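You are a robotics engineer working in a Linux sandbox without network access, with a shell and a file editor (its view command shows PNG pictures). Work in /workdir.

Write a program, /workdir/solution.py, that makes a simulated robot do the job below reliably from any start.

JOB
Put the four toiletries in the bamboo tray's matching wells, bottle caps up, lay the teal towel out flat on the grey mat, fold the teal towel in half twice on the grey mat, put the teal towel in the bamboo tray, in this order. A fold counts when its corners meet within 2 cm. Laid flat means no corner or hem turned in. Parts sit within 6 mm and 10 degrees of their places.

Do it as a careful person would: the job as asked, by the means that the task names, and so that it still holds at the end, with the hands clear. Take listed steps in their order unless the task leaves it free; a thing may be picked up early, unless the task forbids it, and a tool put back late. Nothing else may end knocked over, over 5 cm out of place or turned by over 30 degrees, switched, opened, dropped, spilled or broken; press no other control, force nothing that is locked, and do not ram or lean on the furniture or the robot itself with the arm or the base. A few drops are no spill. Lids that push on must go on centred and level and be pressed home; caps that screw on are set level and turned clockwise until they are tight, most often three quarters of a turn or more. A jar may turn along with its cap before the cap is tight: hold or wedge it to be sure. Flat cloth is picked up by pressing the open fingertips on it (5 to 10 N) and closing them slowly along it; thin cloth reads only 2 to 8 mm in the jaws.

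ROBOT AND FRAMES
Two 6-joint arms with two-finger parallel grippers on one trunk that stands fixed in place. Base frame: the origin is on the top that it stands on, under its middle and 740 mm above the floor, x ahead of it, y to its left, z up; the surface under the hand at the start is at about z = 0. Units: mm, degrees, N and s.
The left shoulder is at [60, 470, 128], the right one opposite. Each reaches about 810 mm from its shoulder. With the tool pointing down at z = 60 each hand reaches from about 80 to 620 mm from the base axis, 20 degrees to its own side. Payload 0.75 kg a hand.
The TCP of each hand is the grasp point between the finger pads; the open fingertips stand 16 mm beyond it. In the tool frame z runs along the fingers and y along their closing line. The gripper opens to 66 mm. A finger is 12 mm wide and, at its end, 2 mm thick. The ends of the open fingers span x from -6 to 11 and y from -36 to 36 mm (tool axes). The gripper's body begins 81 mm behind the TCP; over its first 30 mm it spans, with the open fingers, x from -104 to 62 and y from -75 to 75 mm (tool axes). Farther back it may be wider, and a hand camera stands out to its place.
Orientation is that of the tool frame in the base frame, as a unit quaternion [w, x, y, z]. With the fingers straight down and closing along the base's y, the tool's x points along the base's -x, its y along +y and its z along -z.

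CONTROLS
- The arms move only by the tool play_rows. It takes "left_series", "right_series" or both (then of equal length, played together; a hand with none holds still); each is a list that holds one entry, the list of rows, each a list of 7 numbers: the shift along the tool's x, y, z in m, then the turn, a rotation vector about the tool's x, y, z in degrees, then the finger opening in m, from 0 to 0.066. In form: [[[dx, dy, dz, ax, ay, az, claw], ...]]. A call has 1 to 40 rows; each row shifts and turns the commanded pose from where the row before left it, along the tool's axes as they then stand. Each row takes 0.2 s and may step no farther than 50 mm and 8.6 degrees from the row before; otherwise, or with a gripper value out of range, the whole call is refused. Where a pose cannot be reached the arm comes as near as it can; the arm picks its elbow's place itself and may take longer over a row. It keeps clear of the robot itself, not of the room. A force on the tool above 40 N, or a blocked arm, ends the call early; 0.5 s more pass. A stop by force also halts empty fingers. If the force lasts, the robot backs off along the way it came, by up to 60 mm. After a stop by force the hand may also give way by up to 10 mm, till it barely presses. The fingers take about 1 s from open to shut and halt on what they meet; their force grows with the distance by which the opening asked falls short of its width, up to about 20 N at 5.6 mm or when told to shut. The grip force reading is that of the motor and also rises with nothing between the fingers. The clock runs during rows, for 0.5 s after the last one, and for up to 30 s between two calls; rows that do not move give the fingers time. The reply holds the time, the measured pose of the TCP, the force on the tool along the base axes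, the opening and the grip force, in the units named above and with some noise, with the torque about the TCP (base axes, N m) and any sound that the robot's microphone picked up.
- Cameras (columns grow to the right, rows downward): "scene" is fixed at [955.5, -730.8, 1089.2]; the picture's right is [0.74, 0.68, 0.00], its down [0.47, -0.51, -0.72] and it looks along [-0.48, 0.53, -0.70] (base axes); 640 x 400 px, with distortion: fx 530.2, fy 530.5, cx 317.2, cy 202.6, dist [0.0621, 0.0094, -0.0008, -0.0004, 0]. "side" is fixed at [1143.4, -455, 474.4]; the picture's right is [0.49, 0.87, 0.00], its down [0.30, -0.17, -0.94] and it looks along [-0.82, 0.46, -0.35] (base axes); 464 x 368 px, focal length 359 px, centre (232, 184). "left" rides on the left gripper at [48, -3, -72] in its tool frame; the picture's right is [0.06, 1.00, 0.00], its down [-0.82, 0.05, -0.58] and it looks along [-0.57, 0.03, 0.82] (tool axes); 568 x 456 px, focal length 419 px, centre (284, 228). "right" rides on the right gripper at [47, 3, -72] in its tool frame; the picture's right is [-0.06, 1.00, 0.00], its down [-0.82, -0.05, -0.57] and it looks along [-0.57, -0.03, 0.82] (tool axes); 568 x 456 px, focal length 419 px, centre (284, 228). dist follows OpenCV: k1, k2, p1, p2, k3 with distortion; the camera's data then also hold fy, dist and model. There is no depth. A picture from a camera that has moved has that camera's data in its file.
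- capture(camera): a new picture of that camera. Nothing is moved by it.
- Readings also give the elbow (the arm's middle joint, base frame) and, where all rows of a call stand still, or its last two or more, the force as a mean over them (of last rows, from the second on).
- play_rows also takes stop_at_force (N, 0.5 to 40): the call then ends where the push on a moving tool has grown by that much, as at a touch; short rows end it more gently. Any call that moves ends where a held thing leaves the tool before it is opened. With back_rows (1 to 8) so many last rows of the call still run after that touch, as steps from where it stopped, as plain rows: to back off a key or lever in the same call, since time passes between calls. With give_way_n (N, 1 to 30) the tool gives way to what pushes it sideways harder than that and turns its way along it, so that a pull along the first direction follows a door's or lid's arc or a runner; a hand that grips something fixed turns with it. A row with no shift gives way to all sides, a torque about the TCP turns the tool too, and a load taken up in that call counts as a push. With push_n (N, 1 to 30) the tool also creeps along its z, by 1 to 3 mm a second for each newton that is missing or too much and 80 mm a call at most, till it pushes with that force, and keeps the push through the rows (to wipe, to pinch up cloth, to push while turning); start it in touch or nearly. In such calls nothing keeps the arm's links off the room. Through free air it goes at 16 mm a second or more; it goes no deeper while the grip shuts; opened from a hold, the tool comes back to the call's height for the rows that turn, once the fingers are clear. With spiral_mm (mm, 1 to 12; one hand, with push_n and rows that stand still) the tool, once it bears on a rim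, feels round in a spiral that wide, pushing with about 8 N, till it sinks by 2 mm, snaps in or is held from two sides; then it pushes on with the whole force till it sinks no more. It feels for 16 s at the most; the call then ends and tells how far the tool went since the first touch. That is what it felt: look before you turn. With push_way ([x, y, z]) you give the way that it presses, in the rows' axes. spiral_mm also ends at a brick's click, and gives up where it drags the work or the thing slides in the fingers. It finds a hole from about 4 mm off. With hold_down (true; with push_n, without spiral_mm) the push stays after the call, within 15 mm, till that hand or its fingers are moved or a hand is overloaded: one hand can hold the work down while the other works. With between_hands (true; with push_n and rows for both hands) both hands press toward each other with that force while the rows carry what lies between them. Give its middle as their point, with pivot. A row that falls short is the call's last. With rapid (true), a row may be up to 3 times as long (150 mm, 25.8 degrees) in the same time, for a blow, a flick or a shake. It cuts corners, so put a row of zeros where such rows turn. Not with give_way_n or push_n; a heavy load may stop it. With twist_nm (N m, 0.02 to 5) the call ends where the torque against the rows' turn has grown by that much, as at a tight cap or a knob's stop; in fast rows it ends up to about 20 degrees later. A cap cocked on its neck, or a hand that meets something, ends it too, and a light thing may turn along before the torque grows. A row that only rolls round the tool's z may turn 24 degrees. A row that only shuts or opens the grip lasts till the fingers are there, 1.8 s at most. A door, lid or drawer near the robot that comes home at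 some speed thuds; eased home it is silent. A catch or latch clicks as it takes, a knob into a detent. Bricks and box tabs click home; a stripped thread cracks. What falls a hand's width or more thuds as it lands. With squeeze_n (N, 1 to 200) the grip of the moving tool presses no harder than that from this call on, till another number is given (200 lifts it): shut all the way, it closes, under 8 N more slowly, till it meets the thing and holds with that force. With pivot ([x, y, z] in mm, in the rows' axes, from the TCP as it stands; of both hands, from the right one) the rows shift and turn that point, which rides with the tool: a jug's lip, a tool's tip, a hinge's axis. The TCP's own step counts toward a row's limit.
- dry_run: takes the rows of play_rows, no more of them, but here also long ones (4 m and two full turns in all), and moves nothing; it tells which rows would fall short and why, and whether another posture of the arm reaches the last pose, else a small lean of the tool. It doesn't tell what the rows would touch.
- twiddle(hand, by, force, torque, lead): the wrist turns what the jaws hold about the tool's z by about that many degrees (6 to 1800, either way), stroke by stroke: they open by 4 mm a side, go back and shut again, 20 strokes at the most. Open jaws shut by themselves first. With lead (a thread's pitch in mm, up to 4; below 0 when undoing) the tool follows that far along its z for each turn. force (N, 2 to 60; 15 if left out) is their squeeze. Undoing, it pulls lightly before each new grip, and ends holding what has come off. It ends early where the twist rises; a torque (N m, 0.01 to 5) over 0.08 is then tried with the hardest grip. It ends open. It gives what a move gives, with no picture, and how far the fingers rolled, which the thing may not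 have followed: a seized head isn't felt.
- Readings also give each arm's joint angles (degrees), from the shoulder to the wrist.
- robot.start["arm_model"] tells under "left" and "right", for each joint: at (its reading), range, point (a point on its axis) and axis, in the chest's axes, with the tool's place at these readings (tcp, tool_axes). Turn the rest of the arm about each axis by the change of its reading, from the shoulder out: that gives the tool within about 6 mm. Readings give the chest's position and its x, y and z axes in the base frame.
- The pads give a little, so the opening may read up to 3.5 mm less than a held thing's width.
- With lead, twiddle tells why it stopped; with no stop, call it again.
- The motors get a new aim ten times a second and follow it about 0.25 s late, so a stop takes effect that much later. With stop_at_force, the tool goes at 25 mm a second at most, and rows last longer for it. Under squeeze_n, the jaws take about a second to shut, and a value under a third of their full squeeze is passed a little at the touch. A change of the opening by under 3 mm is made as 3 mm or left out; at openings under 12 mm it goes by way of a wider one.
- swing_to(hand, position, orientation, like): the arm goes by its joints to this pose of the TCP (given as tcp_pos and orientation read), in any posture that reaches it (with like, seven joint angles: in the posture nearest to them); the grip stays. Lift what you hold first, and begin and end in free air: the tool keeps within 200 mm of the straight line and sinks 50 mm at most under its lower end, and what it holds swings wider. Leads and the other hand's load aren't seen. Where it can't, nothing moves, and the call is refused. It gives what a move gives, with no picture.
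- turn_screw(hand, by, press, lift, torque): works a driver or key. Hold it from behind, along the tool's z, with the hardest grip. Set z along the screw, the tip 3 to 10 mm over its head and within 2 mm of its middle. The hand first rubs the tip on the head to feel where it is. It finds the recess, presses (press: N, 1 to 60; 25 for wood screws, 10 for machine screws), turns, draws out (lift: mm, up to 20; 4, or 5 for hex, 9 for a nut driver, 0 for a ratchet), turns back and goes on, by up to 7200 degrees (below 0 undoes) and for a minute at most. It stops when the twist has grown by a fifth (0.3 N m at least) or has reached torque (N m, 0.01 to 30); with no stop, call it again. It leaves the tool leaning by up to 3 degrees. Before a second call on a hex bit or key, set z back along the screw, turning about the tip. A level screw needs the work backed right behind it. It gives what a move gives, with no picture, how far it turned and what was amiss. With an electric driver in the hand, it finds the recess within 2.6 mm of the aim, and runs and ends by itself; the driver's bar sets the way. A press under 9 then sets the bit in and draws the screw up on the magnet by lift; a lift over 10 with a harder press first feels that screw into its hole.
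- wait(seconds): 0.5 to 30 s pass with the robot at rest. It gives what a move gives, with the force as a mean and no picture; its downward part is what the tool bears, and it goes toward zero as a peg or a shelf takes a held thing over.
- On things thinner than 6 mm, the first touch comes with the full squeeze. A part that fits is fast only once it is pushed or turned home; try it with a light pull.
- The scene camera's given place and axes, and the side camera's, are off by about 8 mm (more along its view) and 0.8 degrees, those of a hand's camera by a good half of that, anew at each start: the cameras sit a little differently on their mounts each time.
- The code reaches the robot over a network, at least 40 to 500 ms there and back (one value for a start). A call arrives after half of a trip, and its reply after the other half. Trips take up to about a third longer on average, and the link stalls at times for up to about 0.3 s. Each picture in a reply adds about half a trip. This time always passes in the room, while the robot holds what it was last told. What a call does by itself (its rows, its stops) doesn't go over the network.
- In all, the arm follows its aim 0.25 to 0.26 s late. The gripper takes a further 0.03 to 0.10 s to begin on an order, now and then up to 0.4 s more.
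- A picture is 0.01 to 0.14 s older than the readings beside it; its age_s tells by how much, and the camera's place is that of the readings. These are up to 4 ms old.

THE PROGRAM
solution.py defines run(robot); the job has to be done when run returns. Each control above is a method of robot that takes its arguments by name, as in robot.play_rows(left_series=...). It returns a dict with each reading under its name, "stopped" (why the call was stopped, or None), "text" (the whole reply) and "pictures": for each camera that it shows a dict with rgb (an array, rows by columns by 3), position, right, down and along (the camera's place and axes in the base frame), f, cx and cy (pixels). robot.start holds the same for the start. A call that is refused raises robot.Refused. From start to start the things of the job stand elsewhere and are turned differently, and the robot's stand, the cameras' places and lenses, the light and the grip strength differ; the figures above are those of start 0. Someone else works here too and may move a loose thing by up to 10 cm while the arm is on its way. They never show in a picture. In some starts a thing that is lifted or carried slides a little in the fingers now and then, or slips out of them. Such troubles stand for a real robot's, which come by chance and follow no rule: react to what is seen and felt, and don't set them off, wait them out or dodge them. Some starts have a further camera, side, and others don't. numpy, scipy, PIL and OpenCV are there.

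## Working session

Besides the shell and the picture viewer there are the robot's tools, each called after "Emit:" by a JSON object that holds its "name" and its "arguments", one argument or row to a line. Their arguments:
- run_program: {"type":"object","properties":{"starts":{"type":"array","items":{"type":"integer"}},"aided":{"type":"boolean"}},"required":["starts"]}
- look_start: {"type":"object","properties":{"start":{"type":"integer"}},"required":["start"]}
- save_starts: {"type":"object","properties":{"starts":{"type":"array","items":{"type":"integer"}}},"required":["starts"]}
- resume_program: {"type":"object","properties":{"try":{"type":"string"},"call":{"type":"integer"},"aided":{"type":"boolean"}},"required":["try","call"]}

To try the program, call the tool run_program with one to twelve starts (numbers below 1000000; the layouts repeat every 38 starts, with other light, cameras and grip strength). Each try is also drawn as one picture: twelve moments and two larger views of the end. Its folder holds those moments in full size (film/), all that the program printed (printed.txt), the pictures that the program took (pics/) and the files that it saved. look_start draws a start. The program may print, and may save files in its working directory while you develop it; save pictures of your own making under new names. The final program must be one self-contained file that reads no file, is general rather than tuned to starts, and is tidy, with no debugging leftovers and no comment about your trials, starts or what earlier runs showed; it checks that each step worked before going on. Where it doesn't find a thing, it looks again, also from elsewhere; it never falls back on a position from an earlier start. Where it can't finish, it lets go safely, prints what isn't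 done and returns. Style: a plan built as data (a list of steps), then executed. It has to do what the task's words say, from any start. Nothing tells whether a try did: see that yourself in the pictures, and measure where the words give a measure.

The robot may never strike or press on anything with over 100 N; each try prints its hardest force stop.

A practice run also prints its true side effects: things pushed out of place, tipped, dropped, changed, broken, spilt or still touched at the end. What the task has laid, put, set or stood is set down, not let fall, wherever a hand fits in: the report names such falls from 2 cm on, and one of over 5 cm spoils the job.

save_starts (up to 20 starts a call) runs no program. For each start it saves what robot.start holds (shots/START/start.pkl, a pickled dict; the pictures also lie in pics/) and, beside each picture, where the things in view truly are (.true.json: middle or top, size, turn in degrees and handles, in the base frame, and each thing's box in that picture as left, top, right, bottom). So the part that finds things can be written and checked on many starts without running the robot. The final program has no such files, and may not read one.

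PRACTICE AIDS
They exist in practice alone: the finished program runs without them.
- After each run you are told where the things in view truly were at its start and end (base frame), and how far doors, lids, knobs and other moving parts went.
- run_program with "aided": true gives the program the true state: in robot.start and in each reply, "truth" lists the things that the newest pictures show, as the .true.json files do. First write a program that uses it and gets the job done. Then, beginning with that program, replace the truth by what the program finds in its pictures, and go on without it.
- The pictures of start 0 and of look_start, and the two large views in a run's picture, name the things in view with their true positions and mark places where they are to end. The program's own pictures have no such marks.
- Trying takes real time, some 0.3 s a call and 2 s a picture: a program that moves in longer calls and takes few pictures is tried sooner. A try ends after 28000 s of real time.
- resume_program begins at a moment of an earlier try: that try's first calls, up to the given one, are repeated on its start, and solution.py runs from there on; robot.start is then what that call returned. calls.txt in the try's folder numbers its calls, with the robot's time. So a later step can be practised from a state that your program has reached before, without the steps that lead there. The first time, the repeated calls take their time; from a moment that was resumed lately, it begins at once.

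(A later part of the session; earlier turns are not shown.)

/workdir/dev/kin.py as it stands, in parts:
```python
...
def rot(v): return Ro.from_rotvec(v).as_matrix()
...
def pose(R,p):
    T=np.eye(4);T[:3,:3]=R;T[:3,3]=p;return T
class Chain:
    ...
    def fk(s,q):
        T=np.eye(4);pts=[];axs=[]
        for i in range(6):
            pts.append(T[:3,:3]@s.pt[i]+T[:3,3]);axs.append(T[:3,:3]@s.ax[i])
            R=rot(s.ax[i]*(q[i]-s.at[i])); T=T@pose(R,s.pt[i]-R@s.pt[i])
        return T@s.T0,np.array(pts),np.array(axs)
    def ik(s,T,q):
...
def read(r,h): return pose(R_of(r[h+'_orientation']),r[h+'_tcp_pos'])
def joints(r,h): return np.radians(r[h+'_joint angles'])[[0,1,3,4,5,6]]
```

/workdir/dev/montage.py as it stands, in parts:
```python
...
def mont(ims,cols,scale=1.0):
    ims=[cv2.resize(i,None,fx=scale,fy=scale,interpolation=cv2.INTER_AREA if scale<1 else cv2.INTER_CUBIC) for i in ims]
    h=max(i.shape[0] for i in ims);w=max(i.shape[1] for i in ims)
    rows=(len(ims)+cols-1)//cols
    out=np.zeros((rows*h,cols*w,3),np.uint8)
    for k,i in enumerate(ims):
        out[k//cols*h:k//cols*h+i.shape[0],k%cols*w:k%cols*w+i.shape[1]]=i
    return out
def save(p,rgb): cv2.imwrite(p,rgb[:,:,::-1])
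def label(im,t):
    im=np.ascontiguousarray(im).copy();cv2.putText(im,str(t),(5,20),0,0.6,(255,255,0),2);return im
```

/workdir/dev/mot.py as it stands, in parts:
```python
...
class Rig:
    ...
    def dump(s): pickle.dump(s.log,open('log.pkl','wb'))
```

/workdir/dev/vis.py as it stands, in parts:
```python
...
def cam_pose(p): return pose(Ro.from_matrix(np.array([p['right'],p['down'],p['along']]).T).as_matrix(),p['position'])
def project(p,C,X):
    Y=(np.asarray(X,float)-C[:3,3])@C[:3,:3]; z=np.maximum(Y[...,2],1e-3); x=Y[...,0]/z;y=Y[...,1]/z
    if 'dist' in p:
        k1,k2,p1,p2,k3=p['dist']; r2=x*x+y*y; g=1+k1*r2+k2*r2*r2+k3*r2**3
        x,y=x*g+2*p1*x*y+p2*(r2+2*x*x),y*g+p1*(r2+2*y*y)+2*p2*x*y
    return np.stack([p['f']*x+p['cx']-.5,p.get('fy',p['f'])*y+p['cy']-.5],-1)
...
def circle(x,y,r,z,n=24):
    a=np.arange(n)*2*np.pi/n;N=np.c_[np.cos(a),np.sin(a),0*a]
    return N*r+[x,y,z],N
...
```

```bash
cd /workdir; cat > dev/fitm.py <<'E'
import sys,pickle
sys.path.insert(0,'/workdir/dev')
from vis import *
from scipy.optimize import least_squares
np.set_printoptions(precision=2,suppress=True,linewidth=190)
D=pickle.load(open('dev/pnp.pkl','rb'))
st=pickle.load(open('shots/0/start.pkl','rb'))
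CH={h:Chain(st,h) for h in('left','right')}
def grav(c,q):
    T,p,a=c.fk(q)
    com=[(p[1]*.3+p[2]*.7,.8,1),(p[2]*.5+p[4]*.5,.75,2),(p[4]*.5+T[:3,3]*.5-T[:3,0]*10,.9,5)]
    tau=np.zeros(6)
    for x,m,last in com:
        for j in range(last+1): tau[j]+=a[j]@np.cross(x-p[j],[0,0,-9.81*m])/1000
    return tau
def model(d,x):
    p=d['p'];h=d['h'];c=CH[h];q=d['q'];tau=d['tau']
    dq=np.radians(x[:6]+x[12:18]*tau+x[18:24]*np.tanh(tau/.02))
    T=c.fk(q+dq)[0]@np.linalg.inv(d['F'])
    B=pose(rot(np.radians(x[27:30])),x[24:27]);S=pose(np.eye(3),c.pt[0])
    return S@B@np.linalg.inv(S)@T@d['C']@pose(rot(np.radians(x[9:12])),x[6:9])
for run in sorted({d['run'] for d in D}):
  for h in('left','right'):
    S=[d for d in D if d['run']==run and d['h']==h and d['i'] not in (22,27) and not('start4' in run and d['i'] in(18,34))]
    for d in S:
        d['q']=joints(d['p']['r'],h);d['tau']=grav(CH[h],d['q']);d['F']=CH[h].fk(d['q'])[0];d['C']=cam_pose(d['p'])
    for name,sd in dict(off=[3]*6+[4]*3+[.5]*3+[1e-4]*18,flex=[3]*6+[4]*3+[.5]*3+[1]*6+[1e-4]*12,back=[3]*6+[4]*3+[.5]*3+[1]*6+[.5]*6+[1e-4]*6,base=[3]*6+[4]*3+[.5]*3+[1]*6+[.5]*6+[3]*3+[.5]*3).items():
        sd=np.array(sd)
        def f(z):
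            return np.concatenate([((project(d['p'],model(d,z*sd),d['E'][0])-d['E'][1])*d['E'][2]).sum(1) for d in S]+[z*3])
        o=least_squares(f,np.zeros(30),x_scale=1);x=o.x*sd
        r=o.fun[:-30];k=np.cumsum([len(d['E'][0]) for d in S])[:-1]
        print(run[-6:],h,name,'rms %.2f'%r.std(),x[:6],x[6:12],x[12:] if name!='off' else '')
        if name in('off','back'):print('      ',np.array([np.sqrt((a**2).mean()) for a in np.split(r,k)]))
E
time python3 dev/fitm.py
```

```text
start0 left off rms 0.64 [-0.44 -0.04  0.22  0.88 -0.35  2.5 ] [-0.34  1.44 -4.53  0.55  0.14  0.02] 
       [0.52 0.7  0.57 0.54 0.63 0.54 0.5  0.51 1.07 0.63 0.73 0.77 0.9  0.53 0.46 0.85 0.43]
start0 left flex rms 0.63 [-0.43  0.02  0.32  0.86 -0.39  2.51] [-0.41  1.59 -4.84  0.55  0.16  0.03] [-0.   -0.   -0.02 -0.2  -0.03  0.13 -0.   -0.    0.    0.   -0.    0.    0.    0.    0.    0.   -0.   -0.  ]
start0 left back rms 0.63 [-0.42  0.    0.28  0.86 -0.4   2.5 ] [-0.37  1.69 -4.82  0.57  0.16  0.  ] [-0.   -0.   -0.01 -0.41 -0.02 -0.01  0.    0.    0.01  0.03 -0.    0.06  0.    0.    0.    0.   -0.    0.  ]
       [0.54 0.75 0.56 0.54 0.61 0.53 0.46 0.53 1.06 0.62 0.7  0.73 0.7  0.51 0.52 0.87 0.38]
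start0 left base rms 0.52 [-0.34  0.62 -0.12  0.99 -0.43  2.53] [-0.46  0.65 -3.38  0.52  0.15  0.01] [-0.   -0.02  0.04  0.08  0.16 -0.01  0.    0.02 -0.    0.01 -0.02  0.02 -0.25  1.47  2.09 -0.04 -0.33  0.01]
start0 right off rms 1.00 [-0.29  0.13 -0.23  0.14  1.24  1.83] [-2.58  0.13  2.88  0.63  0.42  0.34] 
       [0.94 1.07 1.41 0.9  1.71 2.07 0.62 1.1  1.1  0.6  1.35 0.51 0.73 0.9  1.08 0.96 0.6 ]
start0 right flex rms 0.75 [-0.31  0.75 -0.67  0.1   1.2   1.79] [-2.44  2.15 -0.33  0.77  0.52  0.42] [ 0.   -0.02  0.08 -0.06 -1.14 -0.16  0.    0.   -0.   -0.    0.   -0.    0.   -0.   -0.    0.    0.    0.  ]
start0 right back rms 0.71 [-0.32  0.88 -0.47  0.12  1.26  1.74] [-2.16  2.02 -0.62  0.72  0.48  0.39] [-0.   -0.03  0.01  0.22 -1.26 -0.03  0.    0.02 -0.01 -0.04  0.06 -0.42  0.   -0.   -0.    0.    0.   -0.  ]
       [0.68 0.76 0.88 0.79 0.42 1.34 0.76 0.56 0.46 0.96 0.82 0.4  0.68 0.7  0.77 0.62 0.53]
start0 right base rms 0.23 [-0.06 -0.    0.13  0.44  1.24  1.8 ] [-1.34 -0.22  1.12  0.47  0.21  0.22] [ 0.   -0.02 -0.03 -0.18 -0.28 -0.   -0.   -0.    0.   -0.01  0.   -0.05  4.62 -2.08 -0.82  0.06  0.36 -0.  ]
start4 left off rms 2.22 [ 1.33  0.87 -1.04 -4.72  1.82 -2.  ] [-3.24  2.4   4.31 -0.01 -0.12 -0.26] 
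       [1.28 1.55 1.99 2.23 1.99 2.32 1.8  2.32 2.35 3.48 3.54 2.14 1.52 2.44 1.49]
start4 left flex rms 1.66 [ 1.49  2.86 -2.02 -4.95  2.21 -1.81] [-2.82  2.99  2.21 -0.13 -0.25 -0.22] [ 0.   -0.18  0.11 -0.8   0.01 -0.22  0.    0.   -0.    0.    0.   -0.    0.    0.    0.    0.   -0.    0.  ]
start4 left back rms 1.59 [ 1.49  2.75 -2.66 -4.94  2.04 -1.78] [-2.77  3.96  1.84 -0.05 -0.27 -0.17] [-0.   -0.19  0.36 -1.52 -0.79 -0.05 -0.    0.08 -0.07  0.13  0.09 -0.07  0.    0.    0.    0.   -0.    0.  ]
       [0.81 0.89 1.43 1.72 1.59 1.87 1.15 1.61 1.02 2.41 2.19 1.48 2.48 2.08 1.5 ]
start4 left base rms 0.57 [ 1.62  0.51 -0.03 -4.88  1.77 -1.6 ] [-3.82  3.    3.97  0.21 -0.2   0.01] [-0.   -0.01  0.05  0.1  -0.04  0.04 -0.    0.01 -0.    0.03  0.02  0.18  6.56 -3.53  0.96  0.31 -0.47 -0.05]
start4 right off rms 1.10 [ 0.81 -0.53  0.92 -0.61 -2.53 -0.33] [-0.13 -5.2   4.64 -0.5  -0.18 -0.06] 
       [0.9  0.62 1.72 1.47 1.52 2.99 0.61 0.56 0.56 0.47 0.99 1.2  0.97 1.16 0.79 1.02 0.87]
start4 right flex rms 0.90 [ 0.79 -2.1   2.22 -0.57 -2.76 -0.31] [ 0.57 -5.56  9.39 -0.17 -0.34 -0.24] [-0.    0.1  -0.18  0.53  1.25  0.23 -0.   -0.   -0.    0.   -0.    0.   -0.    0.    0.   -0.   -0.   -0.  ]
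start4 right back rms 0.85 [ 0.8  -2.05  2.05 -0.6  -2.75 -0.23] [ 0.28 -5.56  9.38 -0.17 -0.3  -0.21] [ 0.    0.1  -0.16 -0.22  1.32  0.04  0.   -0.06  0.06  0.06 -0.03  0.55 -0.    0.    0.   -0.   -0.   -0.  ]
       [0.66 0.64 1.43 1.17 0.45 2.33 0.74 0.56 0.71 0.99 1.15 0.46 0.64 0.76 0.87 0.91 0.35]
start4 right base rms 0.25 [ 0.38 -0.14  0.96 -1.03 -2.68 -0.46] [-1.56 -2.14  4.48  0.04  0.1   0.09] [ 0.    0.02 -0.16 -0.21  0.05  0.01 -0.   -0.    0.03  0.02  0.02  0.07 -7.17  2.38 -0.91 -0.09 -0.25  0.01]
start7 left off rms 0.75 [-0.38 -0.19  0.38  1.15 -0.94  1.56] [-0.73 -0.82 -1.74 -0.02 -0.05 -0.15] 
       [0.61 0.86 0.72 0.75 0.71 0.59 0.64 0.91 0.86 1.36 0.92 0.69 0.63 0.47 0.38 1.09 0.79]
start7 left flex rms 0.61 [-0.44 -0.57  0.66  1.2  -1.11  1.59] [-0.97 -0.61 -1.84  0.01 -0.02 -0.07] [-0.    0.05 -0.02 -0.07 -0.17  0.45  0.    0.   -0.   -0.    0.    0.   -0.    0.    0.    0.    0.   -0.  ]
start7 left back rms 0.61 [-0.43 -0.59  0.56  1.19 -1.09  1.59] [-0.96 -0.64 -1.7   0.02 -0.03 -0.06] [ 0.    0.05 -0.01  0.03 -0.25  0.05  0.   -0.02  0.02 -0.01  0.02  0.14 -0.    0.    0.    0.    0.    0.  ]
       [0.55 0.6  0.69 0.75 0.76 0.61 0.48 0.67 0.6  0.79 0.57 0.46 0.65 0.16 0.5  0.75 0.49]
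start7 left base rms 0.51 [-0.36  0.51 -0.28  1.24 -1.    1.62] [-0.76 -2.19  0.39 -0.07 -0.07 -0.09] [ 0.   -0.01  0.08  0.23  0.15  0.03 -0.    0.01 -0.01  0.01  0.01  0.09 -1.83  1.6   2.73 -0.1  -0.27  0.01]
start7 right off rms 0.38 [ 1.06  0.41 -0.4  -3.36  0.43  0.66] [-4.22 -0.87  0.17 -0.12 -0.29 -0.11] 
       [0.2  0.35 0.37 0.66 0.36 0.81 0.19 0.24 0.24 0.16 0.26 0.24 0.5  0.15 0.25 0.31 0.29]
start7 right flex rms 0.36 [ 1.05  0.77 -0.61 -3.35  0.49  0.68] [-4.38 -0.86 -0.68 -0.21 -0.26 -0.09] [-0.   -0.02  0.02 -0.16 -0.24 -0.07  0.    0.   -0.    0.   -0.   -0.    0.    0.   -0.    0.    0.    0.  ]
start7 right back rms 0.33 [ 1.02  0.66 -0.72 -3.34  0.48  0.61] [-4.39 -1.13 -0.48 -0.21 -0.25 -0.08] [ 0.   -0.02  0.06 -0.2   0.02 -0.02 -0.    0.02 -0.02  0.03 -0.07 -0.18  0.    0.   -0.    0.    0.    0.  ]
       [0.16 0.22 0.38 0.35 0.19 0.56 0.11 0.21 0.22 0.21 0.4  0.22 0.44 0.15 0.29 0.28 0.2 ]
start7 right base rms 0.27 [ 1.02  0.25 -0.18 -3.32  0.54  0.61] [-4.36 -1.11 -0.69 -0.23 -0.27 -0.1 ] [ 0.   -0.02 -0.01 -0.09  0.04 -0.01 -0.    0.01 -0.01  0.01 -0.04 -0.05  1.33  1.01 -0.92  0.01  0.13  0.03]
real	0m9.507s
user	0m18.014s
sys	0m0.060s
```

```bash
cd /workdir; cat > dev/fing.py <<'E'
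import sys,pickle
sys.path.insert(0,'/workdir/dev')
from vis import *; from montage import *
np.set_printoptions(precision=2,suppress=True,linewidth=190)
ims=[]
for s in range(12):
    d=pickle.load(open(f'shots/{s}/start.pkl','rb'))
    for h in('left','right'):
        p=d['pictures'][h];T=read(d,h);M=np.linalg.inv(T)@cam_pose(p)
        im=p['rgb'].copy()
        im=cv2.resize((255*(im/255.)**.6).astype('u1'),None,fx=3,fy=3,interpolation=cv2.INTER_CUBIC)
        for x in(-6,6):
            for y in(-33,33):
                u=project(p,M,[x,y,16]);cv2.circle(im,tuple(((u+.5)*3).astype(int)),3,(255,0,0),-1)
        if h=='left':ims.append(label(np.hstack([im[330:700,300:560],im[330:700,1150:1410]]),s))
        print(s,h,M[:3,3],np.degrees(Ro.from_matrix(M[:3,:3]).as_rotvec()))
save('view/a.png',mont(ims,3,.8))
E
python3 dev/fing.py
```

```text
0 left [ 48.54  -3.77 -71.46] [-28.14 -26.45  83.63]
0 right [ 47.68   3.34 -71.87] [-26.9  -28.6   90.22]
1 left [ 46.49  -2.71 -71.58] [-28.13 -26.46  83.69]
1 right [ 47.47   2.23 -71.85] [-26.87 -28.61  90.3 ]
2 left [ 48.64  -2.27 -71.35] [-28.19 -26.41  83.61]
2 right [ 46.71   3.38 -71.99] [-26.89 -28.55  90.19]
3 left [ 46.26  -3.22 -71.57] [-28.09 -26.35  83.65]
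3 right [ 48.37   2.23 -72.25] [-26.9  -28.51  90.18]
4 left [ 47.    -2.01 -71.56] [-28.08 -26.38  83.55]
4 right [ 47.01   2.32 -71.87] [-26.78 -28.56  90.17]
5 left [ 46.04  -3.25 -71.37] [-28.1  -26.44  83.46]
5 right [ 48.11   2.27 -71.85] [-26.85 -28.68  90.09]
6 left [ 47.59  -3.72 -71.48] [-28.2  -26.42  83.54]
6 right [ 47.86   3.37 -71.86] [-26.89 -28.52  90.21]
7 left [ 48.09  -3.46 -71.56] [-28.11 -26.37  83.63]
7 right [ 47.42   3.43 -71.86] [-26.83 -28.56  90.31]
8 left [ 47.96  -2.22 -71.75] [-28.08 -26.25  83.56]
8 right [ 46.87   2.78 -71.66] [-26.84 -28.42  90.08]
9 left [ 48.46  -2.17 -71.64] [-27.99 -26.34  83.62]
9 right [ 46.81   2.83 -72.19] [-26.81 -28.5   90.27]
10 left [ 48.5   -2.98 -71.35] [-28.02 -26.43  83.68]
10 right [ 47.37   3.59 -71.68] [-26.87 -28.61  90.23]
11 left [ 46.15  -2.91 -71.47] [-28.13 -26.35  83.49]
11 right [ 48.02   1.69 -71.85] [-26.84 -28.43  90.17]
```

View /workdir/view/a.png

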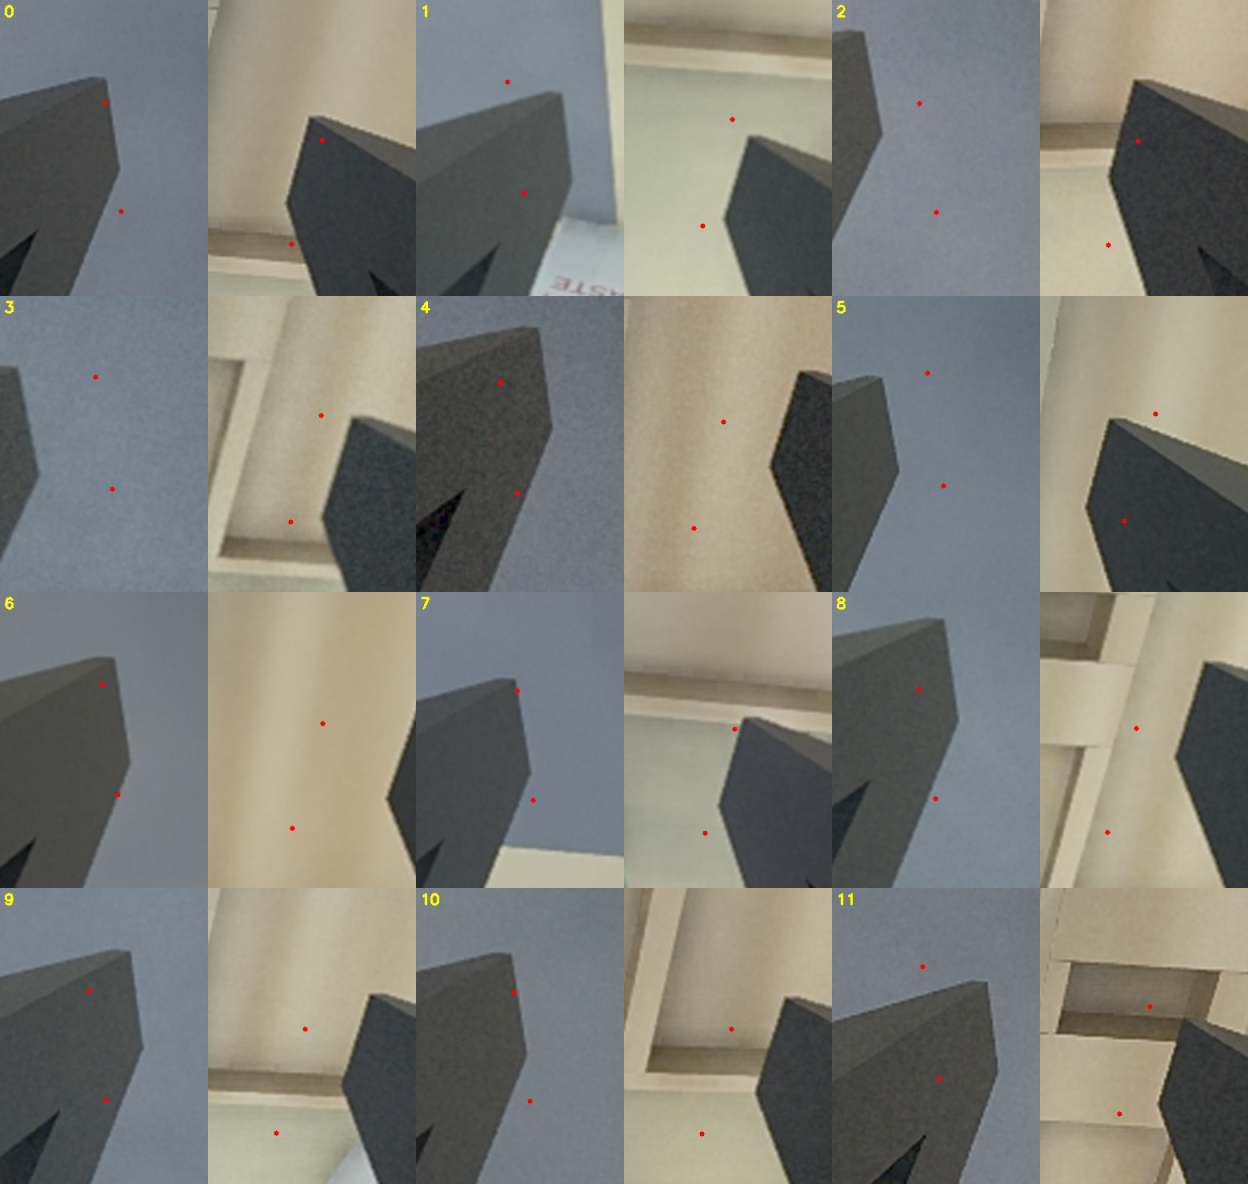

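```bash
cd /workdir; cat > dev/sag.py <<'E'
import sys,pickle
sys.path.insert(0,'/workdir/dev')
from vis import *
np.set_printoptions(precision=2,suppress=True,linewidth=190)
st=pickle.load(open('shots/0/start.pkl','rb'))
CH={h:Chain(st,h) for h in('left','right')}
exec(open('dev/fitm.py').read().split("def grav")[1].split("def model")[0].join(["def grav",""]))
for s in(0,4,7):
  L=pickle.load(open(f'runs/004_start{s}/log.pkl','rb'))
  for h in('left','right'):
    prev=None
    for p in [p for p in L if p['cam']==h][:8]:
        q=joints(p['r'],h);qm,_=CH[h].ik(read(p['r'],h),q);qc,e=CH[h].ik(p['cmd'][h],q)
        if s!=7:print(s,h[0],np.degrees(qm-qc),np.degrees(qc-prev).round(0) if prev is not None else '',grav(CH[h],q)[1:5]);prev=qc
E
python3 dev/sag.py
```

```text
0 l [ 0.09  0.    0.76 -0.29 -0.13 -0.04]  [ 3.31  3.55 -0.11 -0.19]
0 l [-0.13 -0.36  1.36 -0.07 -0.49  0.13] [  2.  21.   1.   5. -13.  -2.] [ 5.28  3.22 -0.19 -0.32]
0 l [-0.07  1.68 -0.51  0.17  0.57 -0.24] [  4.  -6.   7. -16. -26.   5.] [5.16 3.57 0.05 0.05]
0 l [ 0.08  1.02  0.29 -0.01  0.07  0.31] [  7.  -8.   9.  -0.  -1. -33.] [4.14 3.56 0.01 0.07]
0 l [-0.1   0.09  1.13  0.1  -0.28 -0.22] [ -7.   8.  -9.  -0.   1. -57.] [ 4.98  3.56 -0.07  0.04]
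0 l [ 0.13  0.99  0.41 -0.11 -0.16  0.3 ] [ -6.  -4.   5.  -0.  -1. -56.] [ 4.51  3.45 -0.08 -0.05]
0 l [-0.38  0.15  0.93  0.06 -0.27 -0.81] [ 3.  2. -2.  0.  0. 83.] [ 4.76  3.58 -0.04  0.07]
0 l [-0.03  1.29  0.22  0.04 -0.2  -0.38] [ -3.  -2.   2.   0.  -0. 102.] [4.59 3.5  0.08 0.  ]
0 r [-0.05  0.42  0.76 -0.26 -0.25 -0.24]  [ 5.57  3.46 -0.19 -0.21]
0 r [ 0.05  1.08 -0.07 -0.04  0.38  0.21] [  3.  -7.  39.  -5. -35.  -7.] [ 4.74  3.34 -0.14 -0.18]
0 r [-0.15  0.13  0.68  0.12 -0.05 -0.32] [ 10.   2.  -2. -11.   5.  13.] [ 4.78  3.27  0.02 -0.26]
0 r [ 0.    0.21  1.08 -0.29 -0.03  0.28] [-23.  18. -27.  -3. -10. -22.] [7.19 3.74 0.05 0.05]
0 r [-0.18  1.67  0.38  0.35  0.15 -0.11] [  5.  -3.  12. -19. -28.  14.] [7.14 3.84 0.25 0.28]
0 r [ 0.15 -0.02  1.42 -0.16 -0.65 -0.32] [ -8.  10. -23.  19.  32.  28.] [7.84 3.74 0.09 0.01]
0 r [ 0.02  1.78  0.02 -0.2   0.26  0.05] [ -0. -11.  19.   6. -28. -93.] [ 7.19  3.96 -0.1   0.34]
0 r [-0.31  1.02  0.27 -0.33 -0.6  -0.35] [ 18. -22.  14.  -6.  27. 155.] [ 4.43  3.64  0.07 -0.08]
4 l [-0.12 -0.01  1.32 -0.24 -0.55 -0.  ]  [ 4.82  3.56 -0.12 -0.19]
4 l [-0.29  0.31  1.14 -0.31 -0.06 -0.15] [ 1. 20. -4.  5. -8. -1.] [ 6.77  3.31 -0.2  -0.32]
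4 l [-0.22  1.86 -0.46  0.26  0.58 -0.28] [  3.  -6.   8. -17. -26.   3.] [6.63 3.65 0.05 0.04]
4 l [-0.07  1.76  0.03 -0.08  0.01  0.19] [  6.  -8.  11.  -0.  -3. -34.] [5.7  3.6  0.01 0.06]
4 l [ 0.14  0.28  0.87  0.03 -0.34  0.46] [ -6.   8. -11.  -0.   3. -56.] [ 6.47  3.65 -0.07  0.04]
4 l [-0.02  1.72 -0.13  0.02  0.13  0.21] [ -5.  -4.   6.  -0.  -2. -55.] [ 6.03  3.51 -0.08 -0.05]
4 l [-0.14  0.36  0.59 -0.01  0.09 -0.29] [ 2.  2. -3.  0.  1. 82.] [ 6.26  3.66 -0.03  0.06]
4 l [ 0.09  1.66 -0.08  0.1   0.14 -0.27] [ -2.  -2.   3.   0.  -1. 103.] [ 6.07  3.56  0.08 -0.01]
4 r [ 0.49  0.01  1.24 -0.25 -0.49  0.18]  [ 5.73  3.42 -0.15 -0.24]
4 r [-0.14  1.31  0.05  0.2   0.24  0.18] [  1.  -8.  40.  -5. -36.  -7.] [ 4.89  3.3  -0.11 -0.21]
4 r [-0.11  0.89  0.08  0.12 -0.44 -0.01] [ 10.  -0.   0. -11.   3.  12.] [ 4.78  3.27  0.06 -0.25]
4 r [ 0.04  0.22  0.92 -0.12  0.29  0.17] [-20.  23. -35.   1.  -8. -20.] [7.63 3.77 0.04 0.06]
4 r [-0.27  1.71 -0.05  0.38  0.36 -0.33] [  5.  -4.  15. -15. -32.  12.] [7.49 3.92 0.2  0.34]
4 r [-0.03  0.16  1.24 -0.18 -0.43 -0.47] [ -6.  13. -29.  15.  37.  31.] [8.38 3.77 0.08 0.02]
4 r [ 0.01  1.78  0.17  0.03  0.1  -0.26] [ -1. -12.  21.   9. -28. -94.] [ 7.66  3.97 -0.15  0.31]
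4 r [-0.08  0.9   0.43 -0.24 -0.67 -0.21] [ 14. -25.  20.  -9.  23. 152.] [ 4.54  3.66  0.07 -0.06]
```

```bash
mkdir -p /workdir/src; cd /workdir; cat > src/10_head.py <<'E'
"""Packs a bamboo tray: four toiletries go into their wells, then a towel is laid flat, folded twice and put in.

Lengths are in mm. Angles given as plain numbers are in degrees; joint vectors are in radians.
Poses are 4 x 4 matrices in the base frame unless their name says otherwise.
"""
import itertools
from dataclasses import dataclass

import cv2
import numpy as np
from scipy import ndimage
from scipy.optimize import least_squares, minimize
from scipy.spatial.transform import Rotation

HANDS = ("left", "right")
UP = np.array([0.0, 0.0, 1.0])


class Failed(Exception):
    """A step could not be done."""


# ---------------------------------------------------------------- geometry

def spin(axis, angle):
    """Rotation by an angle in radians about axis 0, 1 or 2."""
    c, s = np.cos(angle), np.sin(angle)
    i, j = (axis + 1) % 3, (axis + 2) % 3
    matrix = np.eye(3)
    matrix[i, i], matrix[i, j], matrix[j, i], matrix[j, j] = c, -s, s, c
    return matrix


def turn(degrees):
    """Rotation matrix of a rotation vector."""
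    return cv2.Rodrigues(np.radians(np.asarray(degrees, float)))[0]


def turn_of(matrix):
    """Rotation vector of a rotation matrix."""
    return np.degrees(Rotation.from_matrix(matrix).as_rotvec())


def pose(rotation, position):
    matrix = np.eye(4)
    matrix[:3, :3], matrix[:3, 3] = rotation, position
    return matrix


def inverse(frame):
    return pose(frame[:3, :3].T, -frame[:3, :3].T @ frame[:3, 3])


def nudge(six):
    """Pose of a shift and a rotation vector."""
    return pose(turn(six[3:6]), six[:3])


def flat_pose(x, y, yaw):
    return pose(spin(2, np.radians(yaw)), [x, y, 0.0])


def shifted(frame, by):
    return pose(frame[:3, :3], frame[:3, 3] + by)


def carry(frame, points):
    """Points given in a frame, in that frame's parent."""
    return np.asarray(points, float) @ frame[:3, :3].T + frame[:3, 3]


def blend(a, b, share):
    return pose(a[:3, :3] @ turn(share * turn_of(a[:3, :3].T @ b[:3, :3])), a[:3, 3] + share * (b[:3, 3] - a[:3, 3]))


def length(vector):
    return np.linalg.norm(vector, axis=-1)


def unit(vector):
    return vector / np.maximum(length(vector), 1e-9)[..., None]


def heading(vector):
    return np.degrees(np.arctan2(vector[1], vector[0]))


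def along(degrees):
    """Level unit vector with this heading."""
    return np.array([np.cos(np.radians(degrees)), np.sin(np.radians(degrees)), 0.0])


def wrapped(degrees, period=360.0):
    return (degrees + period / 2) % period - period / 2


def at_height(point, z):
    return np.array([point[0], point[1], z], float)


def pointing(yaw=0.0, lean=0.0, toward=None):
    """Tool rotation: fingers down and turned by yaw, then leant so that they point toward a heading."""
    axis = along((yaw if toward is None else toward) - 90.0)
    return turn(lean * axis) @ spin(2, np.radians(yaw)) @ np.diag([-1.0, 1.0, -1.0])

E
cat > src/20_arm.py <<'E'

# ---------------------------------------------------------------- arms

UPPER_ARM = np.array([59.55, 0.0, 300.0])
FOREARM = 300.0
WRIST_TO_TCP = 199.75
FINGER_TIP = 16.0
OPEN = 66.0
JOINT_RANGE = np.radians([[-120, 120], [-30, 68], [6, 170], [-120, 120], [8, 124], [-171, 171]])
JOINT_FRICTION = np.radians([0.15, 0.65, 0.55, 0.2, 0.35, 0.25])
ROW_TIME = 0.2


class Arm:
    """Kinematics of one arm, with the errors of its readings and the lag of its soft joints."""

    def __init__(self, hand, start):
        self.hand = hand
        self.sense = -1.0 if hand == "left" else 1.0
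        self.shoulder = np.add(start["arm_model"][hand]["point"][1], start["chest position"]).round()
        self.errors = np.zeros(18)  # joint zeros, then shift and turn of the camera's mount and of the arm's foot
        self.take(start)
        self.command = self.joints.copy()
        self.opening = self.gap
        self.given_mount = inverse(self.read_pose) @ given_camera_pose(start["pictures"][hand])

    def take(self, reply):
        w, x, y, z = reply[self.hand + "_orientation"]
        self.read_pose = pose(Rotation.from_quat([x, y, z, w]).as_matrix(), reply[self.hand + "_tcp_pos"])
        self.gap = reply[self.hand + "_finger_gap"]
        coarse = np.radians(np.delete(reply[self.hand + "_joint angles"], 2))
        fine = self.read_inverse(self.read_pose)
        self.joints = fine if fine is not None and np.abs(fine - coarse).max() < 0.01 else coarse

    def links(self, joints):
        """Elbow, wrist and tool pose as the motors would read them."""
        upper = spin(2, self.sense * joints[0]) @ spin(1, joints[1])
        fore = upper @ spin(1, joints[2])
        tool = fore @ spin(2, self.sense * joints[3]) @ spin(1, joints[4]) @ spin(2, self.sense * joints[5])
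        elbow = self.shoulder + upper @ UPPER_ARM
        wrist = elbow + fore[:, 2] * FOREARM
        return elbow, wrist, pose(tool, wrist + tool[:, 2] * WRIST_TO_TCP)

    def read_inverse(self, tool):
        """Joints, elbow up, at which the motors read this pose; None if it is too far."""
        wrist = tool[:3, 3] - tool[:3, 2] * WRIST_TO_TCP - self.shoulder
        upper, span = length(UPPER_ARM), length(wrist)
        cosine = (span ** 2 - upper ** 2 - FOREARM ** 2) / (2 * upper * FOREARM)
        if abs(cosine) > 1:
            return None
        bend, crank, swivel = np.arccos(cosine), np.arctan2(UPPER_ARM[0], UPPER_ARM[2]), np.arctan2(wrist[1], wrist[0])
        raised = np.arccos(wrist[2] / span) - np.arctan2(FOREARM * np.sin(bend), upper + FOREARM * cosine)
        rest = (spin(2, swivel) @ spin(1, raised + bend)).T @ tool[:3, :3]
        return np.array([self.sense * swivel, raised - crank, bend + crank, self.sense * np.arctan2(rest[1, 2], rest[0, 2]),
                         np.arccos(np.clip(rest[2, 2], -1, 1)), self.sense * np.arctan2(rest[2, 1], -rest[2, 0])])

    def foot(self, errors):
        pivot = pose(np.eye(3), at_height(self.shoulder, 0))
        return pivot @ nudge(errors[12:]) @ inverse(pivot)

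    def true_pose(self, joints, errors=None):
        errors = self.errors if errors is None else errors
        return self.foot(errors) @ self.links(joints + np.radians(errors[:6]))[2]

    def mount(self, errors=None):
        """The camera's pose in the tool frame."""
        return self.given_mount @ nudge((self.errors if errors is None else errors)[6:12])

    @property
    def pose(self):
        return self.true_pose(self.joints)

    def solve(self, tool):
        """Readings at which the tool truly has this pose; None if the arm cannot take it."""
        joints = self.read_inverse(inverse(self.foot(self.errors)) @ tool)
        if joints is None:
            return None
        joints = joints - np.radians(self.errors[:6])
        inside = np.all(joints > JOINT_RANGE[:, 0]) and np.all(joints < JOINT_RANGE[:, 1])
        return joints if inside and joints[2] > np.radians(22) else None

    def sag(self, joints):
        """How far the arm's weight pulls each joint from its command."""
        elbow, wrist, tool = self.links(joints)
        out = [length((point - self.shoulder)[:2]) for point in (wrist, tool[:3, 3])]
        return np.radians([0, 0.0016 * out[0] + 0.0004 * out[1], 0.5, 0, 0, 0])

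    def commands(self, path):
        """Joint commands that lead the soft joints, against weight and friction, along a path of readings."""
        lead = np.clip(self.command - self.joints + self.sag(self.joints), -1.3 * JOINT_FRICTION, 1.3 * JOINT_FRICTION)
        last, result = self.joints, []
        for joints in path:
            lead = np.clip(lead + 12 * (joints - last), -JOINT_FRICTION, JOINT_FRICTION)
            result.append(joints - self.sag(joints) + lead)
            last = joints
        return result

    def rows(self, commands, openings):
        poses = [self.links(joints)[2] for joints in [self.command] + commands]
        steps = [inverse(a) @ b for a, b in zip(poses, poses[1:])]
        return [[float(v) for v in (*step[:3, 3] / 1000, *turn_of(step[:3, :3]), opening / 1000)]
                for step, opening in zip(steps, openings)]


class Rig:
    """Moves the two arms in true coordinates and takes pictures."""

    def __init__(self, robot):
        self.robot = robot
        self.arms = {hand: Arm(hand, robot.start) for hand in HANDS}
        self.scene_error = np.zeros(6)

    def take(self, reply):
        for arm in self.arms.values():
            arm.take(reply)
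        return reply

    def swing(self, hand, tool):
        """Goes to a pose through free air; afterwards the commanded pose is known exactly."""
        arm = self.arms[hand]
        joints = arm.solve(tool)
        if joints is None:
            raise Failed(f"the {hand} hand cannot reach {tool[:3, 3].round()}")
        command = joints - arm.sag(joints)
        aim = arm.links(command)[2]
        x, y, z, w = Rotation.from_matrix(aim[:3, :3]).as_quat().tolist()
        reply = self.take(self.robot.swing_to(hand=hand, position=aim[:3, 3].tolist(), orientation=[w, x, y, z],
                                              like=np.insert(np.degrees(command), 2, 0.0).tolist()))
        arm.command = arm.joints.copy() if reply["stopped"] else command

    def move(self, ways, speed=200.0, openings=None, rest=0, **options):
        """Takes each hand through its poses (as many for each), in step; returns why it stopped, or None."""
        ways = {hand: [self.arms[hand].pose] + (way if isinstance(way, list) else [way]) for hand, way in ways.items()}
        legs = np.max([[max(length(b[:3, 3] - a[:3, 3]) / speed, length(turn_of(a[:3, :3].T @ b[:3, :3])) / 34, 1e-6)
                        for a, b in zip(way, way[1:])] for way in ways.values()], axis=0)
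        ends = np.r_[0, np.cumsum(legs)]
        count = int(np.ceil(ends[-1] / ROW_TIME + 0.5))
        pace = np.minimum(1, np.minimum(np.arange(count) + 1.0, count - np.arange(count) - 0.4) / 2)
        count += int(pace.sum() * ROW_TIME < ends[-1])
        pace = np.minimum(1, np.minimum(np.arange(count) + 1.0, count - np.arange(count) - 0.4) / 2)
        marks = np.interp(np.cumsum(pace) / pace.sum() * ends[-1], ends, np.arange(len(ends)))
        paths = {}
        for hand, way in ways.items():
            legs_at = np.minimum(marks.astype(int), len(way) - 2)
            paths[hand] = [self.arms[hand].solve(blend(way[i], way[i + 1], m - i)) for i, m in zip(legs_at, marks)]
            if any(joints is None for joints in paths[hand]):
                raise Failed(f"the {hand} hand cannot follow the way to {way[-1][:3, 3].round()}")
        return self.follow({hand: path + path[-1:] * rest for hand, path in paths.items()}, openings, **options)

    def follow(self, paths, openings=None, **options):
        """Plays paths of joint readings, changing the openings evenly on the way."""
        return self.play({hand: self.arms[hand].commands(path) for hand, path in paths.items()}, openings, **options)

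    def play(self, commands, openings=None, **options):
        rows = {}
        for hand, series in commands.items():
            arm = self.arms[hand]
            final = (openings or {}).get(hand, arm.opening)
            rows[hand] = arm.rows(series, np.linspace(arm.opening, final, len(series) + 1)[1:])
            arm.opening = final
        count = len(next(iter(rows.values())))
        for part in np.array_split(np.arange(count), int(np.ceil(count / 40))):
            series = {hand + "_series": [[rows[hand][i] for i in part]] for hand in rows}
            reply = self.take(self.robot.play_rows(**series, **options))
            for hand in rows:
                arm = self.arms[hand]
                arm.command = arm.joints.copy() if reply["stopped"] else commands[hand][part[-1]]
            if reply["stopped"]:
                return reply["stopped"]
        return None

    def grip(self, openings, seconds=0.2, **options):
        """Works the fingers while the arms stand still."""
        count = max(1, round(seconds / ROW_TIME))
        return self.play({hand: [self.arms[hand].command] * count for hand in openings}, openings, **options)

    def settle(self, goals, within=0.8, tries=4):
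        """Creeps up to poses until the readings agree with them."""
        for _ in range(tries):
            off = {hand: goal for hand, goal in goals.items() if length(self.arms[hand].pose[:3, 3] - goal[:3, 3]) > within}
            if not off:
                return
            self.move(off, speed=30)

    def look(self, camera):
        return View(self, camera, self.robot.capture(camera=camera)["pictures"][camera])

E
cat > src/30_view.py <<'E'

# ---------------------------------------------------------------- pictures

def given_camera_pose(picture):
    axes = np.column_stack([picture["right"], picture["down"], picture["along"]])
    return pose(Rotation.from_matrix(axes).as_matrix(), picture["position"])


def sample(image, pixels, order=1):
    return ndimage.map_coordinates(image, [pixels[..., 1], pixels[..., 0]], order=order, mode="nearest")


class View:
    """A picture without lens distortion, its colour measures and the way to its camera's true pose."""

    def __init__(self, rig, camera, picture):
        self.rig, self.camera = rig, camera
        self.arm = rig.arms.get(camera)
        self.given_pose = given_camera_pose(picture)
        self.focal = np.array([picture["f"], picture.get("fy", picture["f"])])
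        self.centre = np.array([picture["cx"], picture["cy"]]) - 0.5
        rgb = np.asarray(picture["rgb"], np.float32)
        if "dist" in picture:
            lens = np.array([[self.focal[0], 0, self.centre[0]], [0, self.focal[1], self.centre[1]], [0, 0, 1]])
            rgb = cv2.undistort(rgb, lens, np.asarray(picture["dist"], float))
        self.rgb = cv2.GaussianBlur(rgb, (0, 0), 0.7)
        red, green, blue = np.moveaxis(self.rgb, 2, 0)
        self.light = self.rgb.mean(axis=2)
        self.yellow = ((red + green) / 2 - blue) / (self.light + 10)
        self.red = (red - green) / (self.light + 10)
        self.size = np.array(self.light.shape[::-1])
        if self.arm:
            self.joints, self.gap = self.arm.joints.copy(), self.arm.gap

    def pose_with(self, errors):
        if self.arm:
            return self.arm.true_pose(self.joints, errors) @ self.arm.mount(errors)
        return self.given_pose @ nudge(errors)

    @property
    def pose(self):
        return self.pose_with(self.arm.errors if self.arm else self.rig.scene_error)

    def project(self, points, camera=None):
        local = carry(inverse(self.pose if camera is None else camera), points)
        return local[..., :2] / np.maximum(local[..., 2:], 1.0) * self.focal + self.centre

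    def ground(self, pixels, z=0.0):
        """Where the rays of pixels meet the level z."""
        camera = self.pose
        flat = (np.asarray(pixels, float) - self.centre) / self.focal
        rays = np.concatenate([flat, np.ones_like(flat[..., :1])], axis=-1) @ camera[:3, :3].T
        return camera[:3, 3] + rays * ((z - camera[2, 3]) / np.minimum(rays[..., 2:], -1e-3))

    def inside(self, pixels, margin=2):
        return np.all((pixels >= margin) & (pixels <= self.size - 1 - margin), axis=-1)

E
cat > dev/build.py <<'E'
import glob
def source(): return ''.join(open(f).read() for f in sorted(glob.glob('/workdir/src/*.py'))).rstrip('\n')+'\n'
if __name__=='__main__':
    import sys
    s=source()
    if len(sys.argv)>1:
        s+='\n\n'+open('/workdir/dev/harness.py').read()+'\n'+open(sys.argv[1]).read()
    open('/workdir/solution.py','w').write(s); open('/workdir/dev/sol.py','w').write(source())
    compile(s,'solution.py','exec')
E
cat > dev/harness.py <<'E'
import pickle as _pk, time as _tm, traceback as _tb
np.set_printoptions(precision=1,suppress=True,linewidth=200)
class Spy:
    def __init__(s,robot):
        s._r=robot; s.start=robot.start; s.Refused=robot.Refused; s.n=0; s.truth=robot.start.get('truth'); s.t=0; s.t0=_tm.time()
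        s.f=open('log.pkl','wb'); _pk.dump(('start',{},robot.start),s.f); s.dbg=open('dbg.txt','w'); s.rig=None
        globals()['SPY']=s
    def __getattr__(s,name):
        fn=getattr(s._r,name)
        def call(**kw):
            r=fn(**kw); s.n+=1; s.t=r.get('time_s',s.t); s.last=r
            if r.get('truth'): s.truth=r['truth']
            d={k:v for k,v in r.items() if k!='text'}
            if s.rig: d['state']=dict(errors={h:a.errors.copy() for h,a in s.rig.arms.items()},scene=s.rig.scene_error.copy(),cmd={h:a.command.copy() for h,a in s.rig.arms.items()})
            _pk.dump((name,kw,d),s.f); s.f.flush()
            if r['stopped']: dbg('STOP',r['stopped'])
            for k in r:
                if 'short' in k: dbg('SHORT',k,r[k])
            return r
        return call
    def thing(s,name): return [t for t in s.truth if t['name']==name]
def dbg(*a):
    print(f'[{SPY.n} {SPY.t:.0f}s]',*a,file=SPY.dbg,flush=True)
E
cat > dev/exp_fric.py <<'E'
def run(robot):
    robot=Spy(robot); g=Rig(robot); robot.rig=g; rng=np.random.default_rng(0); out=[]
    for base in ([330,250,120],[500,300,140],[470,120,100]):
        B={'left':pose(pointing(0,20 if base[1]<200 else 0,-40),base),'right':pose(pointing(0,20 if base[1]<200 else 0,40),np.multiply(base,[1,-1,1])+[0,0,30])}
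        for h in HANDS: g.swing(h,B[h])
        for k in range(16):
            amp=[25,25,3,1.5][k%4]
            G={h:(shifted(B[h],rng.uniform(-1,1,3)*amp)@nudge(np.r_[0,0,0,rng.uniform(-5,5,3)]) if amp>5 else shifted(g.arms[h].pose,rng.uniform(-1,1,3)*amp)) for h in HANDS}
            q0={h:g.arms[h].joints.copy() for h in HANDS}
            g.move(G,speed=60)
            for h in HANDS:
                a=g.arms[h]; out.append(dict(h=h,amp=amp,q0=q0[h],des=a.solve(G[h]),q=a.joints.copy(),cmd=a.command.copy(),err=a.pose[:3,3]-G[h][:3,3]))
    _pk.dump(out,open('fric.pkl','wb'))
E
python3 dev/build.py dev/exp_fric.py; python3 - <<'E'
import sys,pickle;sys.path.insert(0,'/workdir/dev')
from sol import *
np.set_printoptions(precision=2,suppress=True)
L=pickle.load(open('/workdir/runs/004_start0/log.pkl','rb'));st=pickle.load(open('/workdir/shots/0/start.pkl','rb'))
for h in HANDS:
    a=Arm(h,st)
    for p in L[:24:4]:
        a.take(p['r']); print(np.degrees(a.joints)-np.delete(p['r'][h+'_joint angles'],2),a.pose[:3,3]-a.read_pose[:3,3])
E
```

```text
[-0.07 -0.04  0.12 -0.01 -0.1   0.03] [-0.  0.  0.]
[ 0.    0.04  0.03 -0.03  0.07  0.13] [ 0.  0. -0.]
[-0.03 -0.05  0.08  0.1  -0.09 -0.05] [-0.  0.  0.]
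[-0.03  0.02 -0.01  0.06 -0.01  0.04] [ 0. -0.  0.]
[ 0.01  0.08 -0.01 -0.09  0.05  0.02] [ 0.  0. -0.]
[-0.03  0.01 -0.11  0.06  0.05  0.04] [-0. -0.  0.]
[-0.02  0.01  0.04  0.03  0.01  0.  ] [0. 0. 0.]
[ 0.06  0.09 -0.08 -0.03  0.08  0.05] [ 0.  0. -0.]
[-0.03  0.02 -0.    0.07 -0.02 -0.05] [-0. -0. -0.]
[-0.04  0.06 -0.02  0.02  0.06  0.04] [0. 0. 0.]
[-0.01  0.    0.02  0.01 -0.05  0.05] [0. 0. 0.]
[-0.06 -0.12  0.14  0.06 -0.09  0.04] [ 0. -0.  0.]
```

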